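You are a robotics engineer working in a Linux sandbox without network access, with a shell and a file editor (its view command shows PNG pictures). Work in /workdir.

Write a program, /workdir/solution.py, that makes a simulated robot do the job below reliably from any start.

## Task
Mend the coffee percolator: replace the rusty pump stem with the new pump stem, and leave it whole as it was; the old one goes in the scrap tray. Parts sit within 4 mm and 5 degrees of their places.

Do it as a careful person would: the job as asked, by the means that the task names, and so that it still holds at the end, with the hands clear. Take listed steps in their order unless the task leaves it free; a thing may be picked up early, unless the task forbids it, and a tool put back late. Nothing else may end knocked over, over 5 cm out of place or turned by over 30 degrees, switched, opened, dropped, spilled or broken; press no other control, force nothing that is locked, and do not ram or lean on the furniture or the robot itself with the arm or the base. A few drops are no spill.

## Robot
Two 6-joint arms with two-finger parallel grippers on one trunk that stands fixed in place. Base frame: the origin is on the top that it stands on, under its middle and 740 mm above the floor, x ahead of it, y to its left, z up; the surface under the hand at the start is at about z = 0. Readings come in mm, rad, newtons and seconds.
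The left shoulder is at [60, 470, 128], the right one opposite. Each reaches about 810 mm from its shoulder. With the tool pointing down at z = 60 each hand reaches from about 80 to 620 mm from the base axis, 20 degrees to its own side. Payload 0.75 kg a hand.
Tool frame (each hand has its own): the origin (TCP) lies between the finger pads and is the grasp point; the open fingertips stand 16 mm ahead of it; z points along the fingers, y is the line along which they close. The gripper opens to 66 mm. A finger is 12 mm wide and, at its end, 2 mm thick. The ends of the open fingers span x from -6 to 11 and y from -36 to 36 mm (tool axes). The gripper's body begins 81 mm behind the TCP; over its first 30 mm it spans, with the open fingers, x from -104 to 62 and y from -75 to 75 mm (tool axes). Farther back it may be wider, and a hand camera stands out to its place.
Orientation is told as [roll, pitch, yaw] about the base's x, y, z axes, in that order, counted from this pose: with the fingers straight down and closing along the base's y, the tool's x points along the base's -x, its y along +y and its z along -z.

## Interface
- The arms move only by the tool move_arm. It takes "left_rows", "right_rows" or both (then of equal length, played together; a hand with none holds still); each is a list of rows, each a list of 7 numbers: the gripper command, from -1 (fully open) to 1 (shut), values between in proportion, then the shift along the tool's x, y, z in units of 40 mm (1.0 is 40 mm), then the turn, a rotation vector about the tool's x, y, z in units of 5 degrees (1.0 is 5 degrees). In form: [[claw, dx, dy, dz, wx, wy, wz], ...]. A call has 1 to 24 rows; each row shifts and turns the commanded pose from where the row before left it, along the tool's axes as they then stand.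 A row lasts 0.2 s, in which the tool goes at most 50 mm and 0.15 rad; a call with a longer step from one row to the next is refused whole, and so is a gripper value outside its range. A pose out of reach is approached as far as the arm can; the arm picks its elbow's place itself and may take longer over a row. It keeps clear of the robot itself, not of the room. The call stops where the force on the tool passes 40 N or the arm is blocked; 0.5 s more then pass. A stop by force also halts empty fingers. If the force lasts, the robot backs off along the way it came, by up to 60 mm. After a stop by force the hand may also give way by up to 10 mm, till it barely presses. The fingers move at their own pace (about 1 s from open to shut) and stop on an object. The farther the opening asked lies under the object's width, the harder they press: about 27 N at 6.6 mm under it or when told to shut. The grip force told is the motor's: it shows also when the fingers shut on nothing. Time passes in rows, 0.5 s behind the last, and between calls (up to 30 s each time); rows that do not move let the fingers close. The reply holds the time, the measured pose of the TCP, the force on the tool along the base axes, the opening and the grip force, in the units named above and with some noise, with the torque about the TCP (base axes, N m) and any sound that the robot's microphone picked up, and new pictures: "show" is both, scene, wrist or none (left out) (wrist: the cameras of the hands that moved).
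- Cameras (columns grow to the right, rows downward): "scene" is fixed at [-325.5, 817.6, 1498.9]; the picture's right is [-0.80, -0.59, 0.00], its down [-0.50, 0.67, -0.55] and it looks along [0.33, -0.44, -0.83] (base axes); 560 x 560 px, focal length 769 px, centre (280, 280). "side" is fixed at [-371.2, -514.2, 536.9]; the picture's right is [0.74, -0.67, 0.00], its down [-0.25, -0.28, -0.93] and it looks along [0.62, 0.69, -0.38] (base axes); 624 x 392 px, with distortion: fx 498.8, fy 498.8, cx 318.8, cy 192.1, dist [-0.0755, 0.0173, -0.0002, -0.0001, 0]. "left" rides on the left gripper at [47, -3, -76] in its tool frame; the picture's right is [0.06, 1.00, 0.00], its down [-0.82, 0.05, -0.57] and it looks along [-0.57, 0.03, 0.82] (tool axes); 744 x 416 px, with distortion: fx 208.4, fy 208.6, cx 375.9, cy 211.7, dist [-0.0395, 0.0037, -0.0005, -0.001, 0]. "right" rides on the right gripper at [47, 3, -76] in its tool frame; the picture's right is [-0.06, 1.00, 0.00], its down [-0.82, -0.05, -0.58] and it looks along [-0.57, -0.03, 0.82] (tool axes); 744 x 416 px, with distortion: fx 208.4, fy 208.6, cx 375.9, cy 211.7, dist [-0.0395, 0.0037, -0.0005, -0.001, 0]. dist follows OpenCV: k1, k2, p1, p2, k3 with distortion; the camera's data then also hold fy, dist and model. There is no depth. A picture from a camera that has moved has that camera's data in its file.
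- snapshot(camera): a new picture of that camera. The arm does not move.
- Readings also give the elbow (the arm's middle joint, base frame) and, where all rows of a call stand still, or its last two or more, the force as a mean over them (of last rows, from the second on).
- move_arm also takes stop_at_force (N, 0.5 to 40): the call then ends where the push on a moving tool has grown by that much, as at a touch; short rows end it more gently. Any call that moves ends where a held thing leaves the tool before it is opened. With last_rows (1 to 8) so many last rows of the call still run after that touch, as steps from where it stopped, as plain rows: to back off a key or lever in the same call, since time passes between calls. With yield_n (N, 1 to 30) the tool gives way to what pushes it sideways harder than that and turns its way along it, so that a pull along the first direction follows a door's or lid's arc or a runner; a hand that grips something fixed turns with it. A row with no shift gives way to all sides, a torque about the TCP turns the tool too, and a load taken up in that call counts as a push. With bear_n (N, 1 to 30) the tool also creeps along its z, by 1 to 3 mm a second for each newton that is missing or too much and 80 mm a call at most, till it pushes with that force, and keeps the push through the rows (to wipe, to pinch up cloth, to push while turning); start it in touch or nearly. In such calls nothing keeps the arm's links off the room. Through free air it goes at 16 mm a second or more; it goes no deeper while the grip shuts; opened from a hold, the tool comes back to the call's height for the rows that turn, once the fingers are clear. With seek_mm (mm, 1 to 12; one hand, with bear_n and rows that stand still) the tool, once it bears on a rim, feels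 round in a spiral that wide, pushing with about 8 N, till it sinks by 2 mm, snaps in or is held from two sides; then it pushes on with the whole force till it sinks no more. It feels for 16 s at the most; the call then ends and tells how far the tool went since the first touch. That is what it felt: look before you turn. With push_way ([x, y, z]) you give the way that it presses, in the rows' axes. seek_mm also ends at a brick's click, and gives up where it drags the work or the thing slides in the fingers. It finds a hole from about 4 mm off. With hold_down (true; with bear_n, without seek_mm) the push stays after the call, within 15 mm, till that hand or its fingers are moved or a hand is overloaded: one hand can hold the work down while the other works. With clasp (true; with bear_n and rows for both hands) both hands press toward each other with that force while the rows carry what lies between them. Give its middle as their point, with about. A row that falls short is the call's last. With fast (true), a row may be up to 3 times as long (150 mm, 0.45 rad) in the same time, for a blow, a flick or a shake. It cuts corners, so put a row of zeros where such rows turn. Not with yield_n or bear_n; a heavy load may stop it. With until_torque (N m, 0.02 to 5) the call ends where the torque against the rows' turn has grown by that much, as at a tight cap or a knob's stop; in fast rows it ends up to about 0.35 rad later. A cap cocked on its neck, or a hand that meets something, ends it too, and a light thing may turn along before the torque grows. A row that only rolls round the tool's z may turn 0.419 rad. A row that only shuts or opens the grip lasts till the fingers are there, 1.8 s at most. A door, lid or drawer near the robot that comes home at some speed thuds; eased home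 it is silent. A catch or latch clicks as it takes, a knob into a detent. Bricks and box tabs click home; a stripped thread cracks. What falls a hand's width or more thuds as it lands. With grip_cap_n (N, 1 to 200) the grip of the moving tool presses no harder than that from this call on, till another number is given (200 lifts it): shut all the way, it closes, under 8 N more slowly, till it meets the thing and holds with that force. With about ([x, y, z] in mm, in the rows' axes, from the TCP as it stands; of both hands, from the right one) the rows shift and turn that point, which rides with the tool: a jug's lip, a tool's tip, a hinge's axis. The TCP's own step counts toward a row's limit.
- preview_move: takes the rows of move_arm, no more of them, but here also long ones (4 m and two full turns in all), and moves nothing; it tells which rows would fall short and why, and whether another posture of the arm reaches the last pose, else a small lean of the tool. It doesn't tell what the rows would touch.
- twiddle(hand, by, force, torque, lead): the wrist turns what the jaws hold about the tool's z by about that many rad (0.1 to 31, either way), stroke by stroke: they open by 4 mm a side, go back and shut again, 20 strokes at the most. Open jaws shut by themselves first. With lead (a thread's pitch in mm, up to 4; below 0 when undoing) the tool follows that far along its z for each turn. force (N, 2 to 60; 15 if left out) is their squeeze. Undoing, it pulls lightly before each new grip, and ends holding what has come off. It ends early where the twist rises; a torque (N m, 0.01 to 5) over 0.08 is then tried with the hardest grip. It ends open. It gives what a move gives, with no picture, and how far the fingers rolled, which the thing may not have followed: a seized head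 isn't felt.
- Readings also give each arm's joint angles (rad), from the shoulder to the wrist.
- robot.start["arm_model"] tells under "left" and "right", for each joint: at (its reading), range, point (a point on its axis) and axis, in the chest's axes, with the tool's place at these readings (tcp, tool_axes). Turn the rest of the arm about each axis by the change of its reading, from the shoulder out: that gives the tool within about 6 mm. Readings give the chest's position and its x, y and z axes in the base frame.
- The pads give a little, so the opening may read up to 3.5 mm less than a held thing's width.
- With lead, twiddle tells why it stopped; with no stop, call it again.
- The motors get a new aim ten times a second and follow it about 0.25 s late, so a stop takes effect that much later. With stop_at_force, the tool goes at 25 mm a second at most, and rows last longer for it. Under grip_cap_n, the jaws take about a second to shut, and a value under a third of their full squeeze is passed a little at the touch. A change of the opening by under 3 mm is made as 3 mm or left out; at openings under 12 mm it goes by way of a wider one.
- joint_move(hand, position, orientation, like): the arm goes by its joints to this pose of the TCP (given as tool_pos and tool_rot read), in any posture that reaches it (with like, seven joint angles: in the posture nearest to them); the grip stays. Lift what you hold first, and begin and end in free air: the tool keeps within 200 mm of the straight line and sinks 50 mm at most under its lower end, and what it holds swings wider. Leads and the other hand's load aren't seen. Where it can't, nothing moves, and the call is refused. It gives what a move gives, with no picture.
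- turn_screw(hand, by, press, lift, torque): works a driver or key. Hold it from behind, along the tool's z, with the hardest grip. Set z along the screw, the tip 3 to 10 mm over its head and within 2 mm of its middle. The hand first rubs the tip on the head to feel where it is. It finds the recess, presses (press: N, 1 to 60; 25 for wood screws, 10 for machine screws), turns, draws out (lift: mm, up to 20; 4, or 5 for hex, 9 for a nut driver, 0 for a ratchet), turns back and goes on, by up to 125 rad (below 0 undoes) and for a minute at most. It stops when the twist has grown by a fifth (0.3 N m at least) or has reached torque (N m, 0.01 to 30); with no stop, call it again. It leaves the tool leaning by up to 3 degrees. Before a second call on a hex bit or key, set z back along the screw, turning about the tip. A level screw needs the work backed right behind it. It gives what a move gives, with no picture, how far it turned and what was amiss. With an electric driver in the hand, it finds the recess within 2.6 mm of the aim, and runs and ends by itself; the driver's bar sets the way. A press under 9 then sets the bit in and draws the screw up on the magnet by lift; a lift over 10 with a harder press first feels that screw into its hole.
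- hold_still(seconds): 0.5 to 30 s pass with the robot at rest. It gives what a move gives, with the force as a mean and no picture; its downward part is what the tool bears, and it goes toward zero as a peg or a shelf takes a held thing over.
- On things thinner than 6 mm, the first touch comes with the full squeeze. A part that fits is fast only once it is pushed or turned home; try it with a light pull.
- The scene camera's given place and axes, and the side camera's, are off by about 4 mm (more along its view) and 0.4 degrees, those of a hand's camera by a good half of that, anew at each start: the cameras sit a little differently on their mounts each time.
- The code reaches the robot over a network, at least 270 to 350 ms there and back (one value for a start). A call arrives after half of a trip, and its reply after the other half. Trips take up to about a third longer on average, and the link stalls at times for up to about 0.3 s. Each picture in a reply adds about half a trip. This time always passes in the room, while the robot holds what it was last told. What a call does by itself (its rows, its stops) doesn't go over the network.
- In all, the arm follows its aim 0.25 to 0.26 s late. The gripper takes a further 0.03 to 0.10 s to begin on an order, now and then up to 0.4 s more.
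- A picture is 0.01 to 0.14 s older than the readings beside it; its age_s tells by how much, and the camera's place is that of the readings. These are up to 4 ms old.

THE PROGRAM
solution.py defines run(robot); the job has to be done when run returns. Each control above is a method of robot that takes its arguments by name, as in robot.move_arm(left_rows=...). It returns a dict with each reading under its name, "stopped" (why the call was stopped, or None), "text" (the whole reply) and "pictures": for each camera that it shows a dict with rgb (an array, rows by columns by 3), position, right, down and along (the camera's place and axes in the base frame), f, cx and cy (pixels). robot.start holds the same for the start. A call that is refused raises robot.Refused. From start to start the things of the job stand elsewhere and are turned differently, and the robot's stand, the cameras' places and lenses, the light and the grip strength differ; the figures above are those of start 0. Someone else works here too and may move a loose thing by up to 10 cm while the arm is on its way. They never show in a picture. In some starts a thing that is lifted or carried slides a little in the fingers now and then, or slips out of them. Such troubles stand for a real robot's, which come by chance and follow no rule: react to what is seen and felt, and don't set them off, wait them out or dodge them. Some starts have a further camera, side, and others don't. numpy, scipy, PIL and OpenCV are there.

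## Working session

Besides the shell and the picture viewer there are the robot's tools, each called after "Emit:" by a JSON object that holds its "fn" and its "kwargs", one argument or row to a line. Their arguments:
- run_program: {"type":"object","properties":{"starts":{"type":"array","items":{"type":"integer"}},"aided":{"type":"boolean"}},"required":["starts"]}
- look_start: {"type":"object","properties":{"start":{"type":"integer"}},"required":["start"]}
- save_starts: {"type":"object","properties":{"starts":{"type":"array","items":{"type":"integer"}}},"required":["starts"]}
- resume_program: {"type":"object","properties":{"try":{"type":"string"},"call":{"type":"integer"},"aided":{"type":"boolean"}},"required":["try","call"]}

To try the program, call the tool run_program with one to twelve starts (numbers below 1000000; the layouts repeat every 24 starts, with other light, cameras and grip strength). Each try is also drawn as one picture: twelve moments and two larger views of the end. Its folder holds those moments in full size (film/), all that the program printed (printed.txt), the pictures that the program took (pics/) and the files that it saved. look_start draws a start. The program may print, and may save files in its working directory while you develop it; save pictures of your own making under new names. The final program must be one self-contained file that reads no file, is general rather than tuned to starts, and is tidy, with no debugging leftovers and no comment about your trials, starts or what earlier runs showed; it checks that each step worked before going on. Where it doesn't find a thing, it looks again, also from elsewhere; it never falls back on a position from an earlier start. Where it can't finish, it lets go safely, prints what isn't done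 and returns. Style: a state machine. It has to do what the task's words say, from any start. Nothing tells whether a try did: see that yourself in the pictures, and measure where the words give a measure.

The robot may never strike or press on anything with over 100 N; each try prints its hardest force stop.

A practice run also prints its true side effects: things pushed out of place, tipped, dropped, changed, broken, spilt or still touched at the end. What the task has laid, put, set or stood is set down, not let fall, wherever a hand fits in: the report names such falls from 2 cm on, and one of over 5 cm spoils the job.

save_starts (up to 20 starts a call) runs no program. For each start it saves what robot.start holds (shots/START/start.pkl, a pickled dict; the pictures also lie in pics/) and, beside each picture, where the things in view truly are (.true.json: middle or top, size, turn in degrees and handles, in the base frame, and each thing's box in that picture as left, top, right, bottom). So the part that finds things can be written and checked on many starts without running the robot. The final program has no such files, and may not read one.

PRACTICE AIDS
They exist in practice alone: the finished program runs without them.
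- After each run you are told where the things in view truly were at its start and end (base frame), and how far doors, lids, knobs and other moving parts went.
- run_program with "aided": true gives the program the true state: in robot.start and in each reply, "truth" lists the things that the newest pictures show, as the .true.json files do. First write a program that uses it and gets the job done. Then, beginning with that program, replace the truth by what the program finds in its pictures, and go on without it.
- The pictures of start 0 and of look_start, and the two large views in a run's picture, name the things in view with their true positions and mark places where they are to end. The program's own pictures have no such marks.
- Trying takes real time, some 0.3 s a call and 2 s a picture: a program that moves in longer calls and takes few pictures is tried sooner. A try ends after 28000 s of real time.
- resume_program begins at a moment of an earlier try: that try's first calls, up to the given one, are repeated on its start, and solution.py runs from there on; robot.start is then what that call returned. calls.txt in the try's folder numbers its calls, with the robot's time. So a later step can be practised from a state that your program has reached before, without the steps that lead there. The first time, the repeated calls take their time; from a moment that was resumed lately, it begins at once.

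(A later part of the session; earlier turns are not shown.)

```bash
cd /workdir && cat src/25_find.py src/30_arm.py
```

```text
# ---------------------------------------------------------------- rough finding, by colour, in any camera

def facing(view, places, offsets):
    """Points given as (toward the camera, across, up) from each place."""
    toward = unit((view.position - places) * (1, 1, 0) + (1e-6, 0, 0))
    across = np.cross(UP, toward)
    offsets = np.asarray(offsets, float)
    return places[:, None] + offsets[:, :1] * toward[:, None] + offsets[:, 1:2] * across[:, None] + offsets[:, 2:] * UP


def pot_score(view, places):
    body = np.concatenate([circle(47, 8, z) for z in (8, 45, 85, 120)])
    beside = [(0, y, z) for y in (-72, 72) for z in (30, 70, 120)] + [(-68, y, 140) for y in (-30, 0, 30)]
    before = [(72, 0, 0), (64, 35, 0), (64, -35, 0)]
    blue, _ = view.share("blue", facing(view, places, body))
    table, _ = view.share("table", facing(view, places, body))
    spill, _ = view.share("blue", facing(view, places, beside + before))
    ground, _ = view.share("table", facing(view, places, beside + before))
    return blue * (1 + 0.5 * ground - 1.5 * spill) - table


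def tray_score(view, places):
    red, _ = view.share("red", places[:, None] + np.r_[circle(30, 8, 10), circle(62, 16, 15)])
    spill, _ = view.share("red", places[:, None] + circle(125, 16, 15))
    return red - spill


def flat_score(view, places, colours, radius, height):
    """A round patch of these colours, with the table all round it."""
    patch = places[:, None] + np.r_[circle(0.45 * radius, 6, height), circle(0.78 * radius, 12, height)]
    rim = facing(view, places, np.r_[circle(radius + 11, 12), circle(radius + 24, 12)])
    inside = np.minimum(sum(view.share(name, patch)[0] for name in colours), 1.0)
    spill = sum(view.share(name, rim)[0] for name in colours)
    return inside * (0.4 + 0.6 * view.share("table", rim)[0]) - spill


def stem_score(view, places, colours):
    top = places[:, None] + np.r_[circle(7, 4, 56), circle(1, 2, 117)]
    return flat_score(view, places, colours, 25, 4) * (0.75 + 0.25 * sum(view.share(c, top)[0] for c in colours))


def tray_middle(view, place):
    """The middle of the tray, if a hand's camera shows most of it near place."""
    places = grid(place, 210, 5) + 15 * UP
    red = (view.share("red", places[:, None])[0] > 0.5).reshape(2 * (int(np.sqrt(len(places))),))
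    patches = ndimage.label(ndimage.binary_opening(red))[0].ravel()
    if not patches.any():
        return None
    largest = places[patches == np.bincount(patches)[1:].argmax() + 1]
    middle, sides, _ = cv2.minAreaRect(largest[:, :2].astype(np.float32))
    return middle if 110 < min(sides) and max(sides) < 220 else None


def in_tray(view, pose, radius):
    red, shown = view.share("red", pose.foot + circle(radius + 10, 24))
    return red > 0.5 * shown


def peaks(places, scores, least, spacing, count=3):
    """The best places that are well apart, as (score, place)."""
    scores, found = scores.copy(), []
    while len(found) < count and scores.max() > least:
        best = scores.argmax()
        near = apart(places, places[best]) < spacing
        top = near & (scores > 0.92 * scores[best])
        found.append((scores[best], places[top].mean(0)))
        scores[near] = -np.inf
    return found


# ---------------------------------------------------------------- one arm with its hand and camera

FINGERS_DOWN = np.diag([-1.0, 1.0, -1.0])
FULL_OPENING = 66.0
# The outline of a finger as its camera sees it, in tool axes, with y counted from the pad.
FINGER = np.array([[15.07, 18.36, -18.69], [9.06, 0.09, 16.04], [-0.95, -0.15, 15.4], [-23.72, 6.27, -45.63]])
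FINGER_BACK = np.array([[-24.0, 8.0, -70.0], [25.0, 90.0, -62.0], [24.0, 62.0, -40.0], [18.0, 30.0, -27.0]])
# The hand's bulk as balls (x, y, z, radius); those of a finger with y counted from the pad.
FINGER_BALLS = np.array([[4, 2, 11, 5], [3, 5, -5, 10], [0, 10, -25, 16], [0, 20, -52, 27]], float)
BODY_BALLS = np.array([[x, y, -96, 15] for x in range(-89, 48, 17) for y in range(-60, 61, 20)] + [[50, 0, -84, 22]], float)

# What was learnt at a place: how the hand is truly turned against its readings, and the table's height in them.
Bearing = namedtuple("Bearing", "place skew floor")


class Trouble(Exception):
    """A step did not work."""


def clearance(tcp, axes, opening, posts):
    """How near the hand comes to upright posts (x, y, radius, top)."""
    finger = FINGER_BALLS + (0, opening / 2, 0, 0)
    balls = np.r_[finger, finger * (1, -1, 1, 1), BODY_BALLS]
    middles = (tcp + balls[:, :3] @ axes.T)[:, None]
    beside, above = apart(middles, posts) - posts[:, 2], middles[..., 2] - posts[:, 3]
    gaps = np.where((beside > 0) & (above > 0), np.hypot(beside, above), np.maximum(beside, above))
    return (gaps - balls[:, 3:]).min()


class Arm:
    """Poses are those read, but turned about the TCP by the hand's skew, so that upright things look upright."""

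    def __init__(self, robot, side):
        self.robot, self.side = robot, side
        model = robot.start["arm_model"][side]
        joints = np.array(model["point"], float)
        self.shoulder = joints[1] + robot.start["chest position"]
        self.stretch = np.linalg.norm(joints[3] - joints[1]) + np.linalg.norm(joints[5] - joints[3]) - 18
        self.hand_length = np.linalg.norm(model["tcp"] - joints[5])
        self.home = self.shoulder + (230, 0, 190)
        self.skew, self.floor, self.bearings = np.eye(3), 0.0, []
        self.lens = self.lens_axes = None
        self.lens_measured = self.loaded = False
        self.claw = -1.0
        self.read(robot.start)
        self.aim = (self.tcp, self.read_axes)

    def read(self, reply):
        self.tcp = np.array(reply[self.side + "_tool_pos"], float)
        self.read_axes = Rotation.from_euler("xyz", reply[self.side + "_tool_rot"]).as_matrix() @ FINGERS_DOWN
        self.opening = reply[self.side + "_grip_width"]

    @property
    def axes(self):
        return self.read_axes @ self.skew

    def to_hand(self, pose):
        return Pose(self.axes.T @ (pose.foot - self.tcp), self.axes.T @ pose.axis)

    def from_hand(self, pose):
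        return Pose(self.tcp + self.axes @ pose.foot, self.axes @ pose.axis)

    # -- seeing

    def look(self):
        """A picture from the hand's camera, with the fingers masked."""
        picture = self.play([self.still_row()], show="wrist")["pictures"][self.side]
        if not self.lens_measured:
            self.lens = self.read_axes.T @ (picture["position"] - self.tcp)
            self.lens_axes = View.axes_of(picture) @ self.read_axes
            self.measure_lens(picture)
        view = View(picture, self.lens, self.lens_axes)
        for sign in (-1, 1):
            corners = (np.r_[FINGER, FINGER_BACK] + (0, self.opening / 2, 0)) * (1, sign, 1)
            cv2.fillPoly(view.clear, [np.rint(view.pixel(corners)).astype(np.int32)], 0)
        view.clear = cv2.erode(view.clear, np.ones((7, 7), np.uint8))
        return self.orient(view)

    def orient(self, view):
        view.position, view.axes = self.tcp + self.axes @ self.lens, self.lens_axes @ self.axes.T
        return view

    def measure_lens(self, picture):
        """Mend the camera's place on the hand, from where it sees the fingers."""
        view = View(picture, self.lens, self.lens_axes)
        sides = np.diff(FINGER, axis=0)
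        points = (FINGER[:-1, None] + sides[:, None] * np.linspace(0.12, 0.88, 12)[:, None]).reshape(-1, 3)
        points, tangents = points + (0, self.opening / 2, 0), np.repeat(sides, 12, 0)
        points, tangents = np.r_[points * (1, -1, 1), points], np.r_[tangents * (1, -1, 1), tangents]
        error = np.zeros(3)
        for reach in (16, 12, 8, 5, 3, 2):
            pixels = view.pixel(points - error)
            normals = unit(view.pixel(points - error + 0.01 * tangents) - pixels)[:, ::-1] * (1, -1)
            normals[len(points) // 2:] *= -1
            misses = view.edges(pixels, normals, np.tile(LIGHTER, (len(points), 1)), reach)
            used = np.isfinite(misses)
            error, left = robust_step(lambda e: (view.pixel(points[used] - e) * normals[used]).sum(1), error,
                                      misses[used], np.zeros(3), np.full(3, 3.0), max(0.8, 0.6 * reach))
        if (abs(left) < 0.8).sum() > 0.7 * len(points):
            self.lens, self.lens_measured = self.lens + error, True

    def level(self, view, pose, height):
        """Learn from a thing known to stand upright at this height over the table; returns its mended pose."""
        in_hand = self.to_hand(pose)
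        self.skew = self.read_axes.T @ turn_onto(pose.axis, UP) @ self.axes
        pose = self.from_hand(in_hand)
        self.floor = pose.foot[2] - height
        self.bearings = [b for b in self.bearings if apart(b.place, pose.foot) > 60]
        self.bearings.append(Bearing(pose.foot, self.skew, self.floor))
        self.orient(view)
        return pose

    def recall(self, place):
        """Take up what was learnt nearest to a place."""
        if self.bearings:
            _, self.skew, self.floor = min(self.bearings, key=lambda b: apart(b.place, place))

    # -- reach

    def attitude(self, place, tilt, swing=0.0):
        """Tool axes with the fingers leaning by tilt degrees away from the shoulder, then swung about the vertical."""
        way = np.asarray(place)[:2] - self.shoulder[:2]
        heading = np.degrees(np.arctan2(way[1], way[0])) + swing
        return Rotation.from_euler("yz", [-tilt, heading], degrees=True).as_matrix() @ FINGERS_DOWN

    def wrist(self, tcp, axes):
        return tcp - self.hand_length * axes[:, 2] - self.shoulder

    def reaches(self, tcp, axes):
        wrist = self.wrist(tcp, axes)
        return np.linalg.norm(wrist) < self.stretch and np.linalg.norm(wrist[:2]) > 140

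    def within_reach(self, tcp, axes):
        """The nearest place to tcp, at the same height, that the wrist can serve."""
        wrist = self.wrist(tcp, axes)
        room = np.sqrt(max((self.stretch + 10) ** 2 - wrist[2] ** 2, 0))
        return tcp - unit(wrist * (1, 1, 0)) * max(np.linalg.norm(wrist[:2]) - room, 0)

    def viewpoint(self, place, axes, z):
        """Where the TCP has to be, at height z, for its camera to have place well in view."""
        lens, line = axes @ self.lens, axes @ (-0.21, 0.0, 0.98)
        return at_height(place - lens + line * (z + lens[2] - place[2]) / line[2], z)

    # -- moving

    def still_row(self):
        return [self.claw, 0, 0, 0, 0, 0, 0]

    def rows_to(self, tcp, read_axes, pace):
        (start, axes), rows = self.aim, []
        twist = Rotation.from_matrix(axes.T @ read_axes).as_rotvec()
        count = int(max(1, np.ceil(np.linalg.norm(tcp - start) / pace), np.ceil(np.linalg.norm(twist) / 0.11)))
        for k in range(count):
            shift = (axes @ turn(twist * k / count)).T @ (tcp - start) / count
            rows.append([self.claw, *(shift / 40).tolist(), *(np.degrees(twist) / count / 5).tolist()])
        self.aim = (tcp, read_axes)
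        return rows

    def play(self, rows, show="none", **options):
        """Run rows and return the last reply. Any stop but an expected touch is trouble."""
        for first in range(0, len(rows), 24):
            reply = self.robot.move_arm(**{self.side + "_rows": rows[first:first + 24]}, show=show, **options)
            self.read(reply)
            stopped = reply["stopped"] or ""
            if options and "as much as was asked" in stopped:
                self.aim = (at_height(self.aim[0], self.tcp[2]), self.aim[1])
                break
            if stopped or "short" in reply["text"]:
                self.aim = (self.tcp, self.read_axes)
                raise Trouble(f"the {self.side} arm {stopped or 'fell short'}")
        if self.loaded and self.opening < 3:
            raise Trouble(f"the {self.side} hand lost what it held")
        return reply

    def follow(self, poses, pace):
        self.play([row for tcp, axes in poses for row in self.rows_to(self.within_reach(tcp, axes), axes, pace)])

    def travel(self, tcp, axes, over, pace=36.0):
        """Up to the height over, across, and down to tcp."""
        self.recall(tcp)
        (here, turned), read_axes = self.aim, axes @ self.skew.T
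        poses = [(at_height(here, over), turned)] if here[2] < over - 5 else []
        poses += [(at_height(tcp, over), read_axes)] if tcp[2] < over - 5 else []
        self.follow(poses + [(tcp, read_axes)], pace)

    def rise(self, z):
        if self.aim[0][2] < z:
            self.follow([(at_height(self.aim[0], z), self.aim[1])], 14.0)

    def nudge(self, shift, axes=None):
        """Move by shift from where the hand is; the aim keeps its lead over the soft joints."""
        aim_axes = self.aim[1] if axes is None else axes @ self.axes.T @ self.aim[1]
        self.follow([(self.aim[0] + shift, aim_axes)], 10.0)

    def glide(self, point, goal, axes=None, within=1.5):
        """Bring a point of the hand down goal's axis to its foot, in ever shorter steps that each mend the course."""
        idle = 0
        for _ in range(16):
            miss = goal.foot - self.tcp - self.axes @ point
            left = -miss @ goal.axis
            aside = miss + left * goal.axis
            idle += left < 1
            if left < 1 and (np.linalg.norm(aside) < within or idle > 4):
                return
            if axes is not None and left > 12:
                self.nudge(aside + (self.axes - axes) @ point - (0.5 * left + 1.5) * goal.axis, axes)
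            else:
                self.nudge(aside - np.clip(left, 0, 0.5 * max(left, 0) + 1.5) * goal.axis)
        raise Trouble(f"the {self.side} hand does not get down")

    def feel_down(self, depth, force=7.0):
        """Sink by depth at the most; tells whether something was touched."""
        rows = self.rows_to(self.aim[0] - depth * UP, self.aim[1], 3.0)
        return bool(self.play(rows, stop_at_force=force)["stopped"])

    def set_opening(self, opening):
        self.claw = float(np.clip(1 - 2 * opening / FULL_OPENING, -1, 1))

    def grip(self, opening):
        self.loaded = False
        self.set_opening(opening)
        self.play([self.still_row()] * 2)
        return self.opening

    def go_home(self):
        if apart(self.tcp, self.home) > 30 or self.tcp[2] < self.home[2] - 40:
            self.travel(self.home, self.attitude(self.home, 10), over=max(self.aim[0][2], 270 if self.loaded else 230))
```

```bash
cd /workdir && cat src/35_things.py src/40_job.py
```

```text
# ---------------------------------------------------------------- what is known of the things and the table

Where = Enum("Where", "POT TABLE TRAY HAND LOST")
CLEAR = 160.0  # with its underside at this height a carried part passes over the open pot and a standing stem


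@dataclass(eq=False)
class Thing:
    name: str
    shape: Shape
    score: Callable         # how much places look like it from afar
    spread: float           # how far it stands out from its middle
    where: Where = Where.LOST
    pose: Pose = None       # where it was last seen; in the hand's axes while it is held


@dataclass(eq=False)
class Part(Thing):
    seat: float = 0.0       # height of its underside in the percolator
    mouth: float = 0.0      # height of its underside where it may first meet something on its way in
    grip: float = 0.0       # height of the TCP over its underside when it is held
    width: float = 0.0      # what the fingers then read
    opening: float = 0.0    # how wide they come for it
    seated: bool = False
    grasp: Pose = None      # its pose in the hand when it was taken, or after it last slid
    failures: int = 0


class Missing(Trouble):
    def __init__(self, thing):
        super().__init__(f"the {thing.name} is not where it was")
        self.thing = thing


class Table:
    """Where the pictures show bare table, and where something unknown may stand."""

    def __init__(self, views, things):
        self.places = grid((250, 0), 700, 10)
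        square = (int(np.sqrt(len(self.places))),) * 2
        bare = np.max([view.share("table", self.places[:, None])[0] for view in views], 0) > 0.5
        bare = ndimage.binary_closing(bare.reshape(square))
        known = np.min([apart(self.places, thing.pose.foot) - thing.spread for thing in things], 0) < 30
        unknown = ndimage.binary_opening(~bare & ~known.reshape(square), iterations=2)
        self.bare_round = ndimage.distance_transform_edt(bare).ravel() * 10
        self.open_round = ndimage.distance_transform_edt(~unknown) * 10
        border = self.places[(unknown & ~ndimage.binary_erosion(unknown)).ravel()]
        self.posts = np.c_[border[:, :2], np.tile((5.0, 265.0), (len(border), 1))]

    def openness(self, places):
        """How far places are from anything unknown."""
        cells = np.clip(np.rint((places - self.places[0]) / 10).astype(int), 0, len(self.open_round) - 1)
        return self.open_round[cells[..., 0], cells[..., 1]]


# ---------------------------------------------------------------- the job

State = Enum("State", "SURVEY PLAN SEARCH TAKE PARK SCRAP FIT INSPECT RECOVER FINISH END")
TILTS = (10, 14, 18, 22, 26, 30, 35, 40)
SWINGS = (0, 20, -20, 40, -40, 65, -65, 90, -90)
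TRUNK = (-10.0, 0.0, 45.0, 900.0)
TRAY_FLOOR = 4.0
FIRST_LOOK, NEXT_LOOK = Slack(50, 6, 4), Slack(10, 2, 2)


class Job:
    """A state machine: each state's method does one step, checks it and names the next state."""

    def __init__(self, robot):
        self.robot = robot
        self.arms = [Arm(robot, "left"), Arm(robot, "right")]
        self.pot = Thing("pot", POT, pot_score, 108)
        self.tray = Thing("scrap tray", None, tray_score, 110)
        self.lid = Part("lid", LID, partial(flat_score, colours=["blue"], radius=54, height=10), 55, Where.POT,
                        seat=118, mouth=125, grip=39, width=27.9, opening=56, seated=True)
        self.spreader = Part("spreader", SPREADER, partial(flat_score, colours=["metal"], radius=45, height=3), 45,
                             Where.POT, seat=100, mouth=122, grip=21.5, width=18.6, opening=38)
        self.basket = Part("basket", BASKET, partial(flat_score, colours=["metal"], radius=46, height=25), 44,
                           Where.POT, seat=60, mouth=122, grip=40, width=16.3, opening=34)
        self.old = Part("rusty stem", STEM, partial(stem_score, colours=["rust"]), 25, Where.POT,
                        seat=4, grip=98, width=8.1, opening=32)
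        self.new = Part("new stem", STEM, partial(stem_score, colours=["metal"]), 25,
                        seat=4, mouth=30, grip=98, width=8.1, opening=38)
        self.parts = [self.lid, self.spreader, self.basket, self.old, self.new]
        self.views, self.room_views, self.table, self.bad_spots = [], [], None, []
        self.arm, self.tilt = self.arms[0], TILTS[0]
        self.part = self.sought = self.spot = self.trouble = None
        self.troubles = 0

    def run(self):
        state = State.SURVEY
        while state is not State.END:
            try:
                state = getattr(self, state.name.lower())()
            except (Trouble, self.robot.Refused) as trouble:
                print(f"Trouble at {state.name}: {trouble}")
                self.trouble, self.troubles = trouble, self.troubles + 1
                state = State.RECOVER if self.troubles <= 25 else State.END if state is State.FINISH else State.FINISH
        undone = [] if self.old.where is Where.TRAY else ["the rusty stem is not in the scrap tray"]
        undone += [f"the {part.name} is not in its place" for part in self.parts[::-1]
                   if part is not self.old and not part.seated]
        print("Not done: " + "; ".join(undone) if undone else "Done: the percolator is mended.")

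    # -- the states

    def survey(self):
        """Look round with the arms where they start and with the arms out of the way."""
        self.views = [arm.look() for arm in self.arms]
        first = [View(self.robot.start["pictures"][name]) for name in self.room_cameras()]
        self.look_round()
        self.room_views += first
        self.views += first
        return State.PLAN

    def plan(self):
        """Choose the next part, the hand for it and where it goes."""
        part = self.part = self.next_part()
        if part is None:
            return State.FINISH
        self.sought = next((t for t in (self.pot, self.tray, self.new, part) if t.where is Where.LOST), None)
        if self.sought:
            return State.SEARCH
        self.table = self.table or Table(self.views, (self.pot, self.tray, self.new))
        held = part.where is Where.HAND
        hands = [(self.arm, self.tilt)] if held else self.all_hands()
        source = [] if held else [part.pose]
        if part is self.old:
            goal, then = upright(self.tray.pose.foot, TRAY_FLOOR), State.SCRAP
        elif self.old.where is Where.TRAY and not (held and part.failures % 3 == 2):
            goal, then = upright(self.pot.pose.foot, part.seat), State.FIT
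        else:
            goal, then = None, State.PARK
        if goal is not None:
            easiest = self.best_hand(self.all_hands(), [goal])[0]
            if easiest == np.inf:
                self.trouble = Trouble(f"no hand reaches the place of the {part.name}")
                return State.FINISH
            cost, arm, tilt = self.best_hand(hands, source + [goal])
            if cost == np.inf or not held and tilt > max(26, easiest + 6):
                self.spot, then = self.free_spot(self.arms, self.tilt if held else 26), State.PARK
                cost, arm, tilt = self.best_hand(hands, source + [upright(self.spot)])
        else:
            cost, arm, tilt = self.best_hand(hands, source)
            self.spot = self.free_spot([arm], tilt)
        if cost == np.inf:
            raise Trouble(f"no hand reaches the {part.name}")
        self.arm, self.tilt = arm, tilt
        return then if held else State.TAKE

    def search(self):
        """Look for a thing from close by: where it was, where the room's cameras suggest, then all over the table."""
        thing = self.sought
        for place in self.likely_places(thing):
            arm = self.view_place(place)
            if arm:
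                view = self.look(arm)
                self.views.append(view)
                if self.recognise(arm, view, thing, place):
                    return State.PLAN
        return State.FINISH

    def take(self):
        """Close in on the part, looking three times, grip it and lift it."""
        arm, part = self.arm, self.part
        planned = part.pose
        self.clear_way(arm)
        arm.set_opening(part.opening)
        above = planned.point(part.grip + 75)
        arm.travel(at_height(above, max(above[2], 150)), self.stance(arm, self.tilt, planned)[1], over=210)
        self.see(part, FIRST_LOOK)
        if apart(part.pose.foot, planned.foot) > 30:
            return State.PLAN
        axes = self.stance(arm, self.tilt, part.pose)[1]
        for rise in (46, 22):
            arm.nudge(part.pose.point(part.grip + rise) - arm.tcp, axes)
            self.see(part, NEXT_LOOK)
        arm.glide(np.zeros(3), Pose(part.pose.point(part.grip), part.pose.axis))
        grasp = arm.to_hand(part.pose)
        if abs(arm.grip(0) - part.width) > 2.5:
            arm.grip(part.opening)
            raise Missing(part)
        part.pose = part.grasp = grasp
        part.where, part.seated, arm.loaded = Where.HAND, False, True
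        arm.rise(self.carry_height())
        self.look(arm)
        part.grasp = part.pose
        return State.PLAN

    def park(self):
        """Stand the part on the chosen spot of the table."""
        self.set_down(upright(self.spot), Where.TABLE)
        return State.PLAN

    def scrap(self):
        """Stand the rusty stem in the middle of the tray."""
        arm, planned = self.arm, self.tray.pose.foot
        axes = self.upright_axes(upright(planned, TRAY_FLOOR))
        self.clear_way(arm)
        arm.travel(arm.viewpoint(planned, axes, self.carry_height()), axes, self.carry_height(), pace=25.0)
        if not self.recognise(arm, self.look(arm), self.tray, planned):
            raise Missing(self.tray)
        if apart(self.tray.pose.foot, planned) < 35:
            self.set_down(upright(self.tray.pose.foot, TRAY_FLOOR), Where.TRAY)
        return State.PLAN

    def fit(self):
        """Lower the part into the pot, over the stem where it goes on one, and let go when it sits."""
        arm, part = self.arm, self.part
        seat = upright(self.pot.pose.foot, part.seat)
        self.clear_way(arm)
        axes = self.upright_axes(seat)
        arm.travel(at_height(seat.foot, CLEAR) - axes @ part.pose.foot, axes, self.carry_height(), pace=25.0)
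        self.see_pot_past_part()
        if apart(self.pot.pose.foot, seat.foot) > 35:
            return State.PLAN
        for height in (100, 60) if part is self.new else (part.mouth + 15,):
            arm.glide(part.pose.foot, self.way_in(height), self.upright_axes(seat))
            if height > 90 and part is not self.lid:
                self.see_rim(arm, self.look(arm), Slack(4, 1, 0.05), least=70)
        arm.glide(part.pose.foot, self.way_in(part.mouth + 3), within=0.7)
        if part in (self.basket, self.spreader):
            if arm.feel_down(13):
                raise Trouble(f"the {part.name} did not find the stem")
            arm.glide(part.pose.foot, Pose(self.pot.pose.point(part.seat + 3), UP), within=1.0)
        self.touch_down(self.pot.pose.point(part.seat)[2], 7 if part is self.new else 3.5)
        self.let_go(Where.POT)
        return State.INSPECT

    def inspect(self):
        """Measure how the part sits in the pot; one that is off is taken out and fitted again."""
        part = self.part
        self.see(part, Slack(8, 3, 3))
        seat = self.pot.pose.point(part.seat)
        off = max(apart(part.pose.point(height), seat) for height in (0, part.shape.height))
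        allowed = 2.6 if part.failures < 2 else 3.6
        part.seated = max(off, abs(part.pose.foot[2] - seat[2])) < allowed and part.pose.lean() < allowed
        print("inspect", part.name, (part.pose.foot - seat).round(1), round(off, 1), round(part.pose.lean(), 1))
        if not part.seated:
            raise Trouble(f"the {part.name} sits {off:.1f} mm off")
        return State.PLAN

    def recover(self):
        """After trouble: find out what the hand holds, get it up into free air, and note what has to be sought."""
        arm, part = self.arm, self.part
        if isinstance(self.trouble, Missing):
            self.trouble.thing.where = Where.LOST
        elif part:
            part.failures += 1
        if part and part.where is Where.HAND:
            arm.loaded = arm.grip(0) >= 3
            if not arm.loaded:
                part.pose, part.where, part.failures = upright(arm.from_hand(part.pose).foot), Where.LOST, 0
                arm.grip(part.width + 16)
        arm.rise(self.carry_height() if arm.loaded else 210)
        if arm.loaded:
            self.look(arm)
        return State.PLAN

    def finish(self):
        """Put down what is still held and take the hands clear."""
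        self.troubles = np.inf
        if self.arm.loaded:
            self.spot = self.free_spot([self.arm], self.tilt)
            self.park()
        for arm in self.arms:
            arm.go_home()
        return State.END

    # -- choosing

    def next_part(self):
        if self.old.where is not Where.TRAY:
            return next((part for part in self.parts[:3] if part.where not in (Where.TABLE, Where.TRAY)), self.old)
        return next((part for part in (self.new, self.basket, self.spreader, self.lid) if not part.seated), None)

    def all_hands(self):
        return [(arm, tilt) for arm in self.arms for tilt in TILTS]

    def best_hand(self, hands, poses):
        """The cost, arm and tilt with which the part is best handled at all these poses."""
        costs = [tilt + sum(self.stance(arm, tilt, p)[0] + apart(p.foot, arm.shoulder) / 200 for p in poses)
                 for arm, tilt in hands]
        return min(costs), *hands[int(np.argmin(costs))]

    def others(self):
        """The things that stand on the table, but for the part in question."""
        return [t for t in (self.pot, self.tray, *self.parts) if t.where is Where.TABLE and t is not self.part]

    def posts_near(self, place):
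        """What the hand has to keep clear of, as upright posts."""
        posts = [TRUNK, *self.table.posts[apart(self.table.posts, place) < 220]]
        for thing in self.others():
            x, y, _ = thing.pose.foot
            if thing is self.pot and apart(place, thing.pose.foot) < 55:
                posts += [(x + dx, y + dy, 2, POT.height) for dx, dy, _ in circle(52, 48)]
            elif thing is self.tray:
                posts += [(x, y, thing.spread, 30)] * bool(apart(place, thing.pose.foot) > 80)
            else:
                posts.append((x, y, 12 if thing.shape is STEM else thing.spread, thing.shape.height))
        return np.array(posts)

    def stance(self, arm, tilt, pose):
        """The cost and the tool axes of the best way to hold the part at this pose."""
        part, posts, best = self.part, self.posts_near(pose.foot), (np.inf, None)
        tcp = pose.point(part.grip)
        for swing in SWINGS:
            axes = turn_onto(UP, pose.axis) @ arm.attitude(pose.foot, tilt, swing)
            if arm.reaches(tcp, axes) and arm.reaches(at_height(tcp, CLEAR + part.grip), axes):
                cost = abs(swing) / 4 + 2 * max(8 - clearance(tcp, axes, part.opening, posts), 0)
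                best = min(best, (cost, axes), key=lambda b: b[0])
            if best[0] <= abs(swing) / 4:
                break
        return best if best[1] is not None else (np.inf, arm.attitude(pose.foot, tilt))

    def free_spot(self, arms, tilt):
        """A clear place on the table for the part, which these arms reach."""
        part, table = self.part, self.table
        places, low = table.places, part.shape is not STEM
        start = self.arm.tcp if part.where is Where.HAND else part.pose.foot
        gaps = [table.bare_round - part.spread - 30, places[:, 0] - 110, apart(places, (0, 0)) - 160]
        gaps += [apart(places, arm.shoulder) - 235 for arm in self.arms]
        gaps += [apart(places, spot) - 80 for spot in self.bad_spots]
        way = np.min([table.openness(start + share * (places - start)) for share in np.linspace(0.3, 1, 8)], 0)
        costs = 4 * np.maximum(140 - table.openness(places), 0) + 8 * np.maximum(90 - way, 0)
        costs += np.max([apart(places, arm.shoulder) for arm in arms], 0) * (0.5 if len(arms) == 1 else 3)
        costs += apart(places, start) * (len(arms) == 1)
        for thing in self.others():
            gaps.append(apart(places, thing.pose.foot) - thing.spread - part.spread - 20)
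            tall = thing.shape in (POT, STEM) and low
            costs += 6 * np.maximum((60 if tall else 20) - gaps[-1], 0)
        fitting = np.min(gaps, 0) > 0
        for place in places[fitting][np.argsort(costs[fitting])]:
            tcp = at_height(place, CLEAR + part.grip)
            if all(arm.reaches(tcp, arm.attitude(place, tilt if arm is self.arm else 26)) for arm in arms):
                return place
        raise Trouble(f"there is no clear place for the {part.name}")

    # -- finding

    def room_cameras(self):
        return [name for name in ("scene", "side") if name in self.robot.start["pictures"]]

    def look_round(self):
        for arm in self.arms:
            arm.go_home()
        self.room_views = [View(self.robot.snapshot(camera=name)["pictures"][name]) for name in self.room_cameras()]
        self.room_views += [self.look(arm) for arm in self.arms]
        self.views += self.room_views

    def likely_places(self, thing):
        if thing.pose is not None:
            yield thing.pose.foot
            self.look_round()
        places = grid((250, 0), 620, max(7, thing.spread / 8))
        places = places[(abs(places[:, 0] - 260) < 420) & (apart(places, (0, 0)) > 75)]
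        for other in self.others():
            places = places[apart(places, other.pose.foot) > 45]
        views = self.room_views + (self.views[:2] if thing.pose is None else [])
        found = sorted((p for v in views for p in peaks(places, thing.score(v, places), 0.3, 90)), key=lambda p: -p[0])
        yield from [p for k, (_, p) in enumerate(found) if all(apart(p, q) > 60 for _, q in found[:k])][:4]
        for y in (-400, -200, 0, 200, 400):
            yield from (np.array([x, y, 0.0]) for x in (170, 370))

    def view_place(self, place):
        """Bring a hand's camera over a place; returns its arm, or None if none gets there."""
        for tilt in TILTS:
            for arm in sorted(self.arms, key=lambda a: (not a.loaded, apart(a.shoulder, place))):
                axes, z = arm.attitude(place, tilt), self.carry_height() if arm.loaded else 260
                tcp = arm.viewpoint(at_height(place, 60), axes, z)
                if arm.reaches(tcp, axes) and clearance(tcp, axes, FULL_OPENING, np.array([TRUNK])) > 0:
                    self.clear_way(arm)
                    if not arm.loaded:
                        arm.set_opening(FULL_OPENING)
                    arm.travel(tcp, axes, over=z)
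                    return arm
        return None

    def recognise(self, arm, view, thing, place):
        """Tell whether the picture shows the thing near place, and note how it stands."""
        wide = Slack(130, 6, 4)
        if thing is self.tray:
            middle = tray_middle(view, place)
            if middle is not None:
                thing.pose, thing.where = upright(middle), Where.TABLE
            return middle is not None
        if thing is self.pot:
            return self.see_rim(arm, view, wide, place=place, least=45 if arm.loaded else 70)
        seen = sight(view, thing.shape, [upright(place, arm.floor)], wide)
        if self.is_sighted(view, thing, seen):
            thing.pose = upright(seen.pose.foot, seen.pose.foot[2])
            thing.where = Where.TRAY if in_tray(view, thing.pose, thing.spread) else Where.TABLE
            return True
        if apart(place, self.pot.pose.foot) < 150 and thing.pose is not None:
            self.see_rim(arm, view, Slack(20, 4, 0.05), least=45)
            shape = STEM_IN_POT if thing.shape is STEM else thing.shape
            heights = [thing.seat] if thing.shape is STEM else np.arange(thing.seat, 137, 6)
            guesses = [pose for z in heights for pose in leaning(Pose(self.pot.pose.point(z), UP), (8, 16, 24), 0)]
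            seen = sight(view, shape, guesses, Slack(36, 0.5 if thing.shape is STEM else 4, 4))
            if self.is_sighted(view, thing, seen) and apart(seen.pose.foot, self.pot.pose.foot) < 55:
                thing.pose, thing.where = seen.pose, Where.POT
                return True
        return False

    def is_sighted(self, view, part, seen):
        taken = any(o.shape is part.shape and apart(o.pose.foot, seen.pose.foot) < 25 for o in self.others())
        return seen.support > 0.7 and seen.points > 40 and (seen.holes > 30 or not part.shape.holes) and not taken

    # -- seeing from close by

    def look(self, arm):
        """A picture from a hand. If that holds a part, measure how it sits there and mask it."""
        view, part = arm.look(), self.part
        if arm.loaded:
            grasp = arm.from_hand(part.grasp)
            seen = sight(view, part.shape, [grasp], Slack(4, 1.5, 2))
            if seen.support < 0.75:
                turns = [turn(np.radians(angle) * arm.axes[:, 1]) for angle in (0, -6, 6, -12, 12, -19, 19, -27, 27)]
                guesses = [Pose(arm.tcp + t @ (grasp.point(-slide) - arm.tcp), t @ grasp.axis)
                           for slide in range(-4, 29, 4) for t in turns]
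                slid = sight(view, part.shape, guesses, Slack(6, 2.5, 3))
                if slid.support > max(seen.support + 0.1, 0.6):
                    seen, part.grasp = slid, arm.to_hand(slid.pose)
            if seen.support > 0.6:
                part.pose = arm.to_hand(seen.pose)
            pose = arm.from_hand(part.pose)
            view.discs = part.shape.discs(pose, 2.0)
        return view

    def see_rim(self, arm, view, slack, least, place=None):
        """Measure the pot by its rim, or by the lid while that is on; tells whether enough of it showed."""
        foot = at_height(self.pot.pose.foot if place is None else place, arm.floor)
        shape, height = (LID, self.lid.seat) if self.lid.seated else (POT, 0)
        seen = sight(view, shape, [Pose(foot + height * UP, UP)], slack)
        if seen.support < 0.72 or seen.points < least:
            return False
        pose = arm.level(view, seen.pose, height) if slack.lean > 1 and seen.points > 100 else seen.pose
        self.move_pot(upright(pose.foot, pose.foot[2] - height))
        return True

    def move_pot(self, pose):
        for part in self.parts:
            if part.where is Where.POT:
                old = part.pose or Pose(pose.point(part.seat), UP)
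                part.pose = Pose(old.foot + pose.foot - (self.pot.pose or pose).foot, old.axis)
        self.pot.pose, self.pot.where = pose, Where.TABLE

    def see_pot_past_part(self):
        """Measure the pot from over it. Where the held part hides the rim, look past it from either side."""
        arm = self.arm
        if self.part is not self.lid and self.see_rim(arm, self.look(arm), Slack(25, 4, 0.05), least=70):
            return
        found, across = [], unit(arm.axes[:, 1] * (1, 1, 0))
        for shift in (48, -96):
            arm.nudge(shift * across)
            if not self.see_rim(arm, self.look(arm), Slack(25, 1, 0.05), least=45):
                raise Missing(self.pot)
            found.append(self.pot.pose.foot)
        if apart(*found) > 15:
            raise Missing(self.pot)
        self.move_pot(Pose(np.mean(found, 0), UP))
        arm.nudge((self.pot.pose.foot - arm.from_hand(self.part.pose).foot) * (1, 1, 0))

    def see(self, part, slack):
        """Measure a part that stands in the pot or on the table, from over it."""
        arm = self.arm
        view = arm.look()
        if part.where is not Where.POT:
            height = TRAY_FLOOR if part.where is Where.TRAY else 0.0
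            seen = sight(view, part.shape, [upright(part.pose.foot, arm.floor + height)], slack)
            if not self.is_sighted(view, part, seen):
                raise Missing(part)
            part.pose = arm.level(view, seen.pose, height)
            return view
        covered = part is self.lid and not part.seated
        if not covered and not self.see_rim(arm, view, slack, least=60) and part.pose.lean() < 4:
            raise Missing(self.pot)
        if part.shape is STEM:
            seen = sight(view, STEM_IN_POT, [part.pose], Slack(10, 0.5, 2))
        else:
            seen = sight(view, part.shape, [part.pose], slack._replace(reach=min(slack.reach, 20)))
        if not self.is_sighted(view, part, seen):
            raise Missing(part)
        part.pose = seen.pose
        return view

    # -- handling

    def clear_way(self, arm):
        for other in self.arms:
            if other is not arm:
                other.go_home()

    def carry_height(self):
        return CLEAR + np.linalg.norm(self.part.pose.foot)

    def upright_axes(self, pose):
        """Tool axes that hold the part upright at this pose."""
        axes = self.stance(self.arm, self.tilt, pose)[1]
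        return turn_onto(axes @ self.part.pose.axis, UP) @ axes

    def way_in(self, height):
        """The line down which the part goes in: that of the stem's tip where it is threaded on it, else the pot's."""
        under = {self.basket: self.new, self.spreader: self.basket}.get(self.part)
        middle = under.pose.point(self.part.mouth - under.seat) if under else self.pot.pose.foot
        return upright(middle, self.pot.pose.point(height)[2])

    def touch_down(self, level, allowed):
        """Lower the part till something bears it, which has to be at about this level."""
        arm, part = self.arm, self.part
        for force in (6.0, 12.0):
            if not arm.feel_down(max(arm.from_hand(part.pose).foot[2] - level, 0) + 18, force):
                raise Trouble(f"nothing bears the {part.name}")
            if arm.from_hand(part.pose).foot[2] - level > allowed:
                self.look(arm)
            print("touch", part.name, round(arm.from_hand(part.pose).foot[2] - level, 1))
            if arm.from_hand(part.pose).foot[2] - level <= allowed:
                return
        raise Trouble(f"the {part.name} rests on something")

    def let_go(self, where):
        arm, part = self.arm, self.part
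        foot = arm.from_hand(part.pose).foot
        arm.grip(part.width + 16)
        part.pose, part.where = upright(foot, self.pot.pose.point(part.seat)[2] if where is Where.POT else foot[2]), where
        arm.rise(foot[2] + part.shape.height + 55)

    def set_down(self, pose, where):
        """Stand the part on the table or in the tray, and see that it stands there."""
        arm, part = self.arm, self.part
        axes = self.upright_axes(pose)
        self.clear_way(arm)
        arm.travel(pose.point(40) - axes @ part.pose.foot, axes, self.carry_height(), pace=25.0)
        self.bad_spots.append(pose.foot)
        self.touch_down(pose.foot[2] + arm.floor, 12)
        self.bad_spots.pop()
        self.let_go(where)
        view = self.see(part, Slack(14, 4, 3))
        part.where = Where.TRAY if in_tray(view, part.pose, part.spread) else Where.TABLE


def run(robot):
    Job(robot).run()
```

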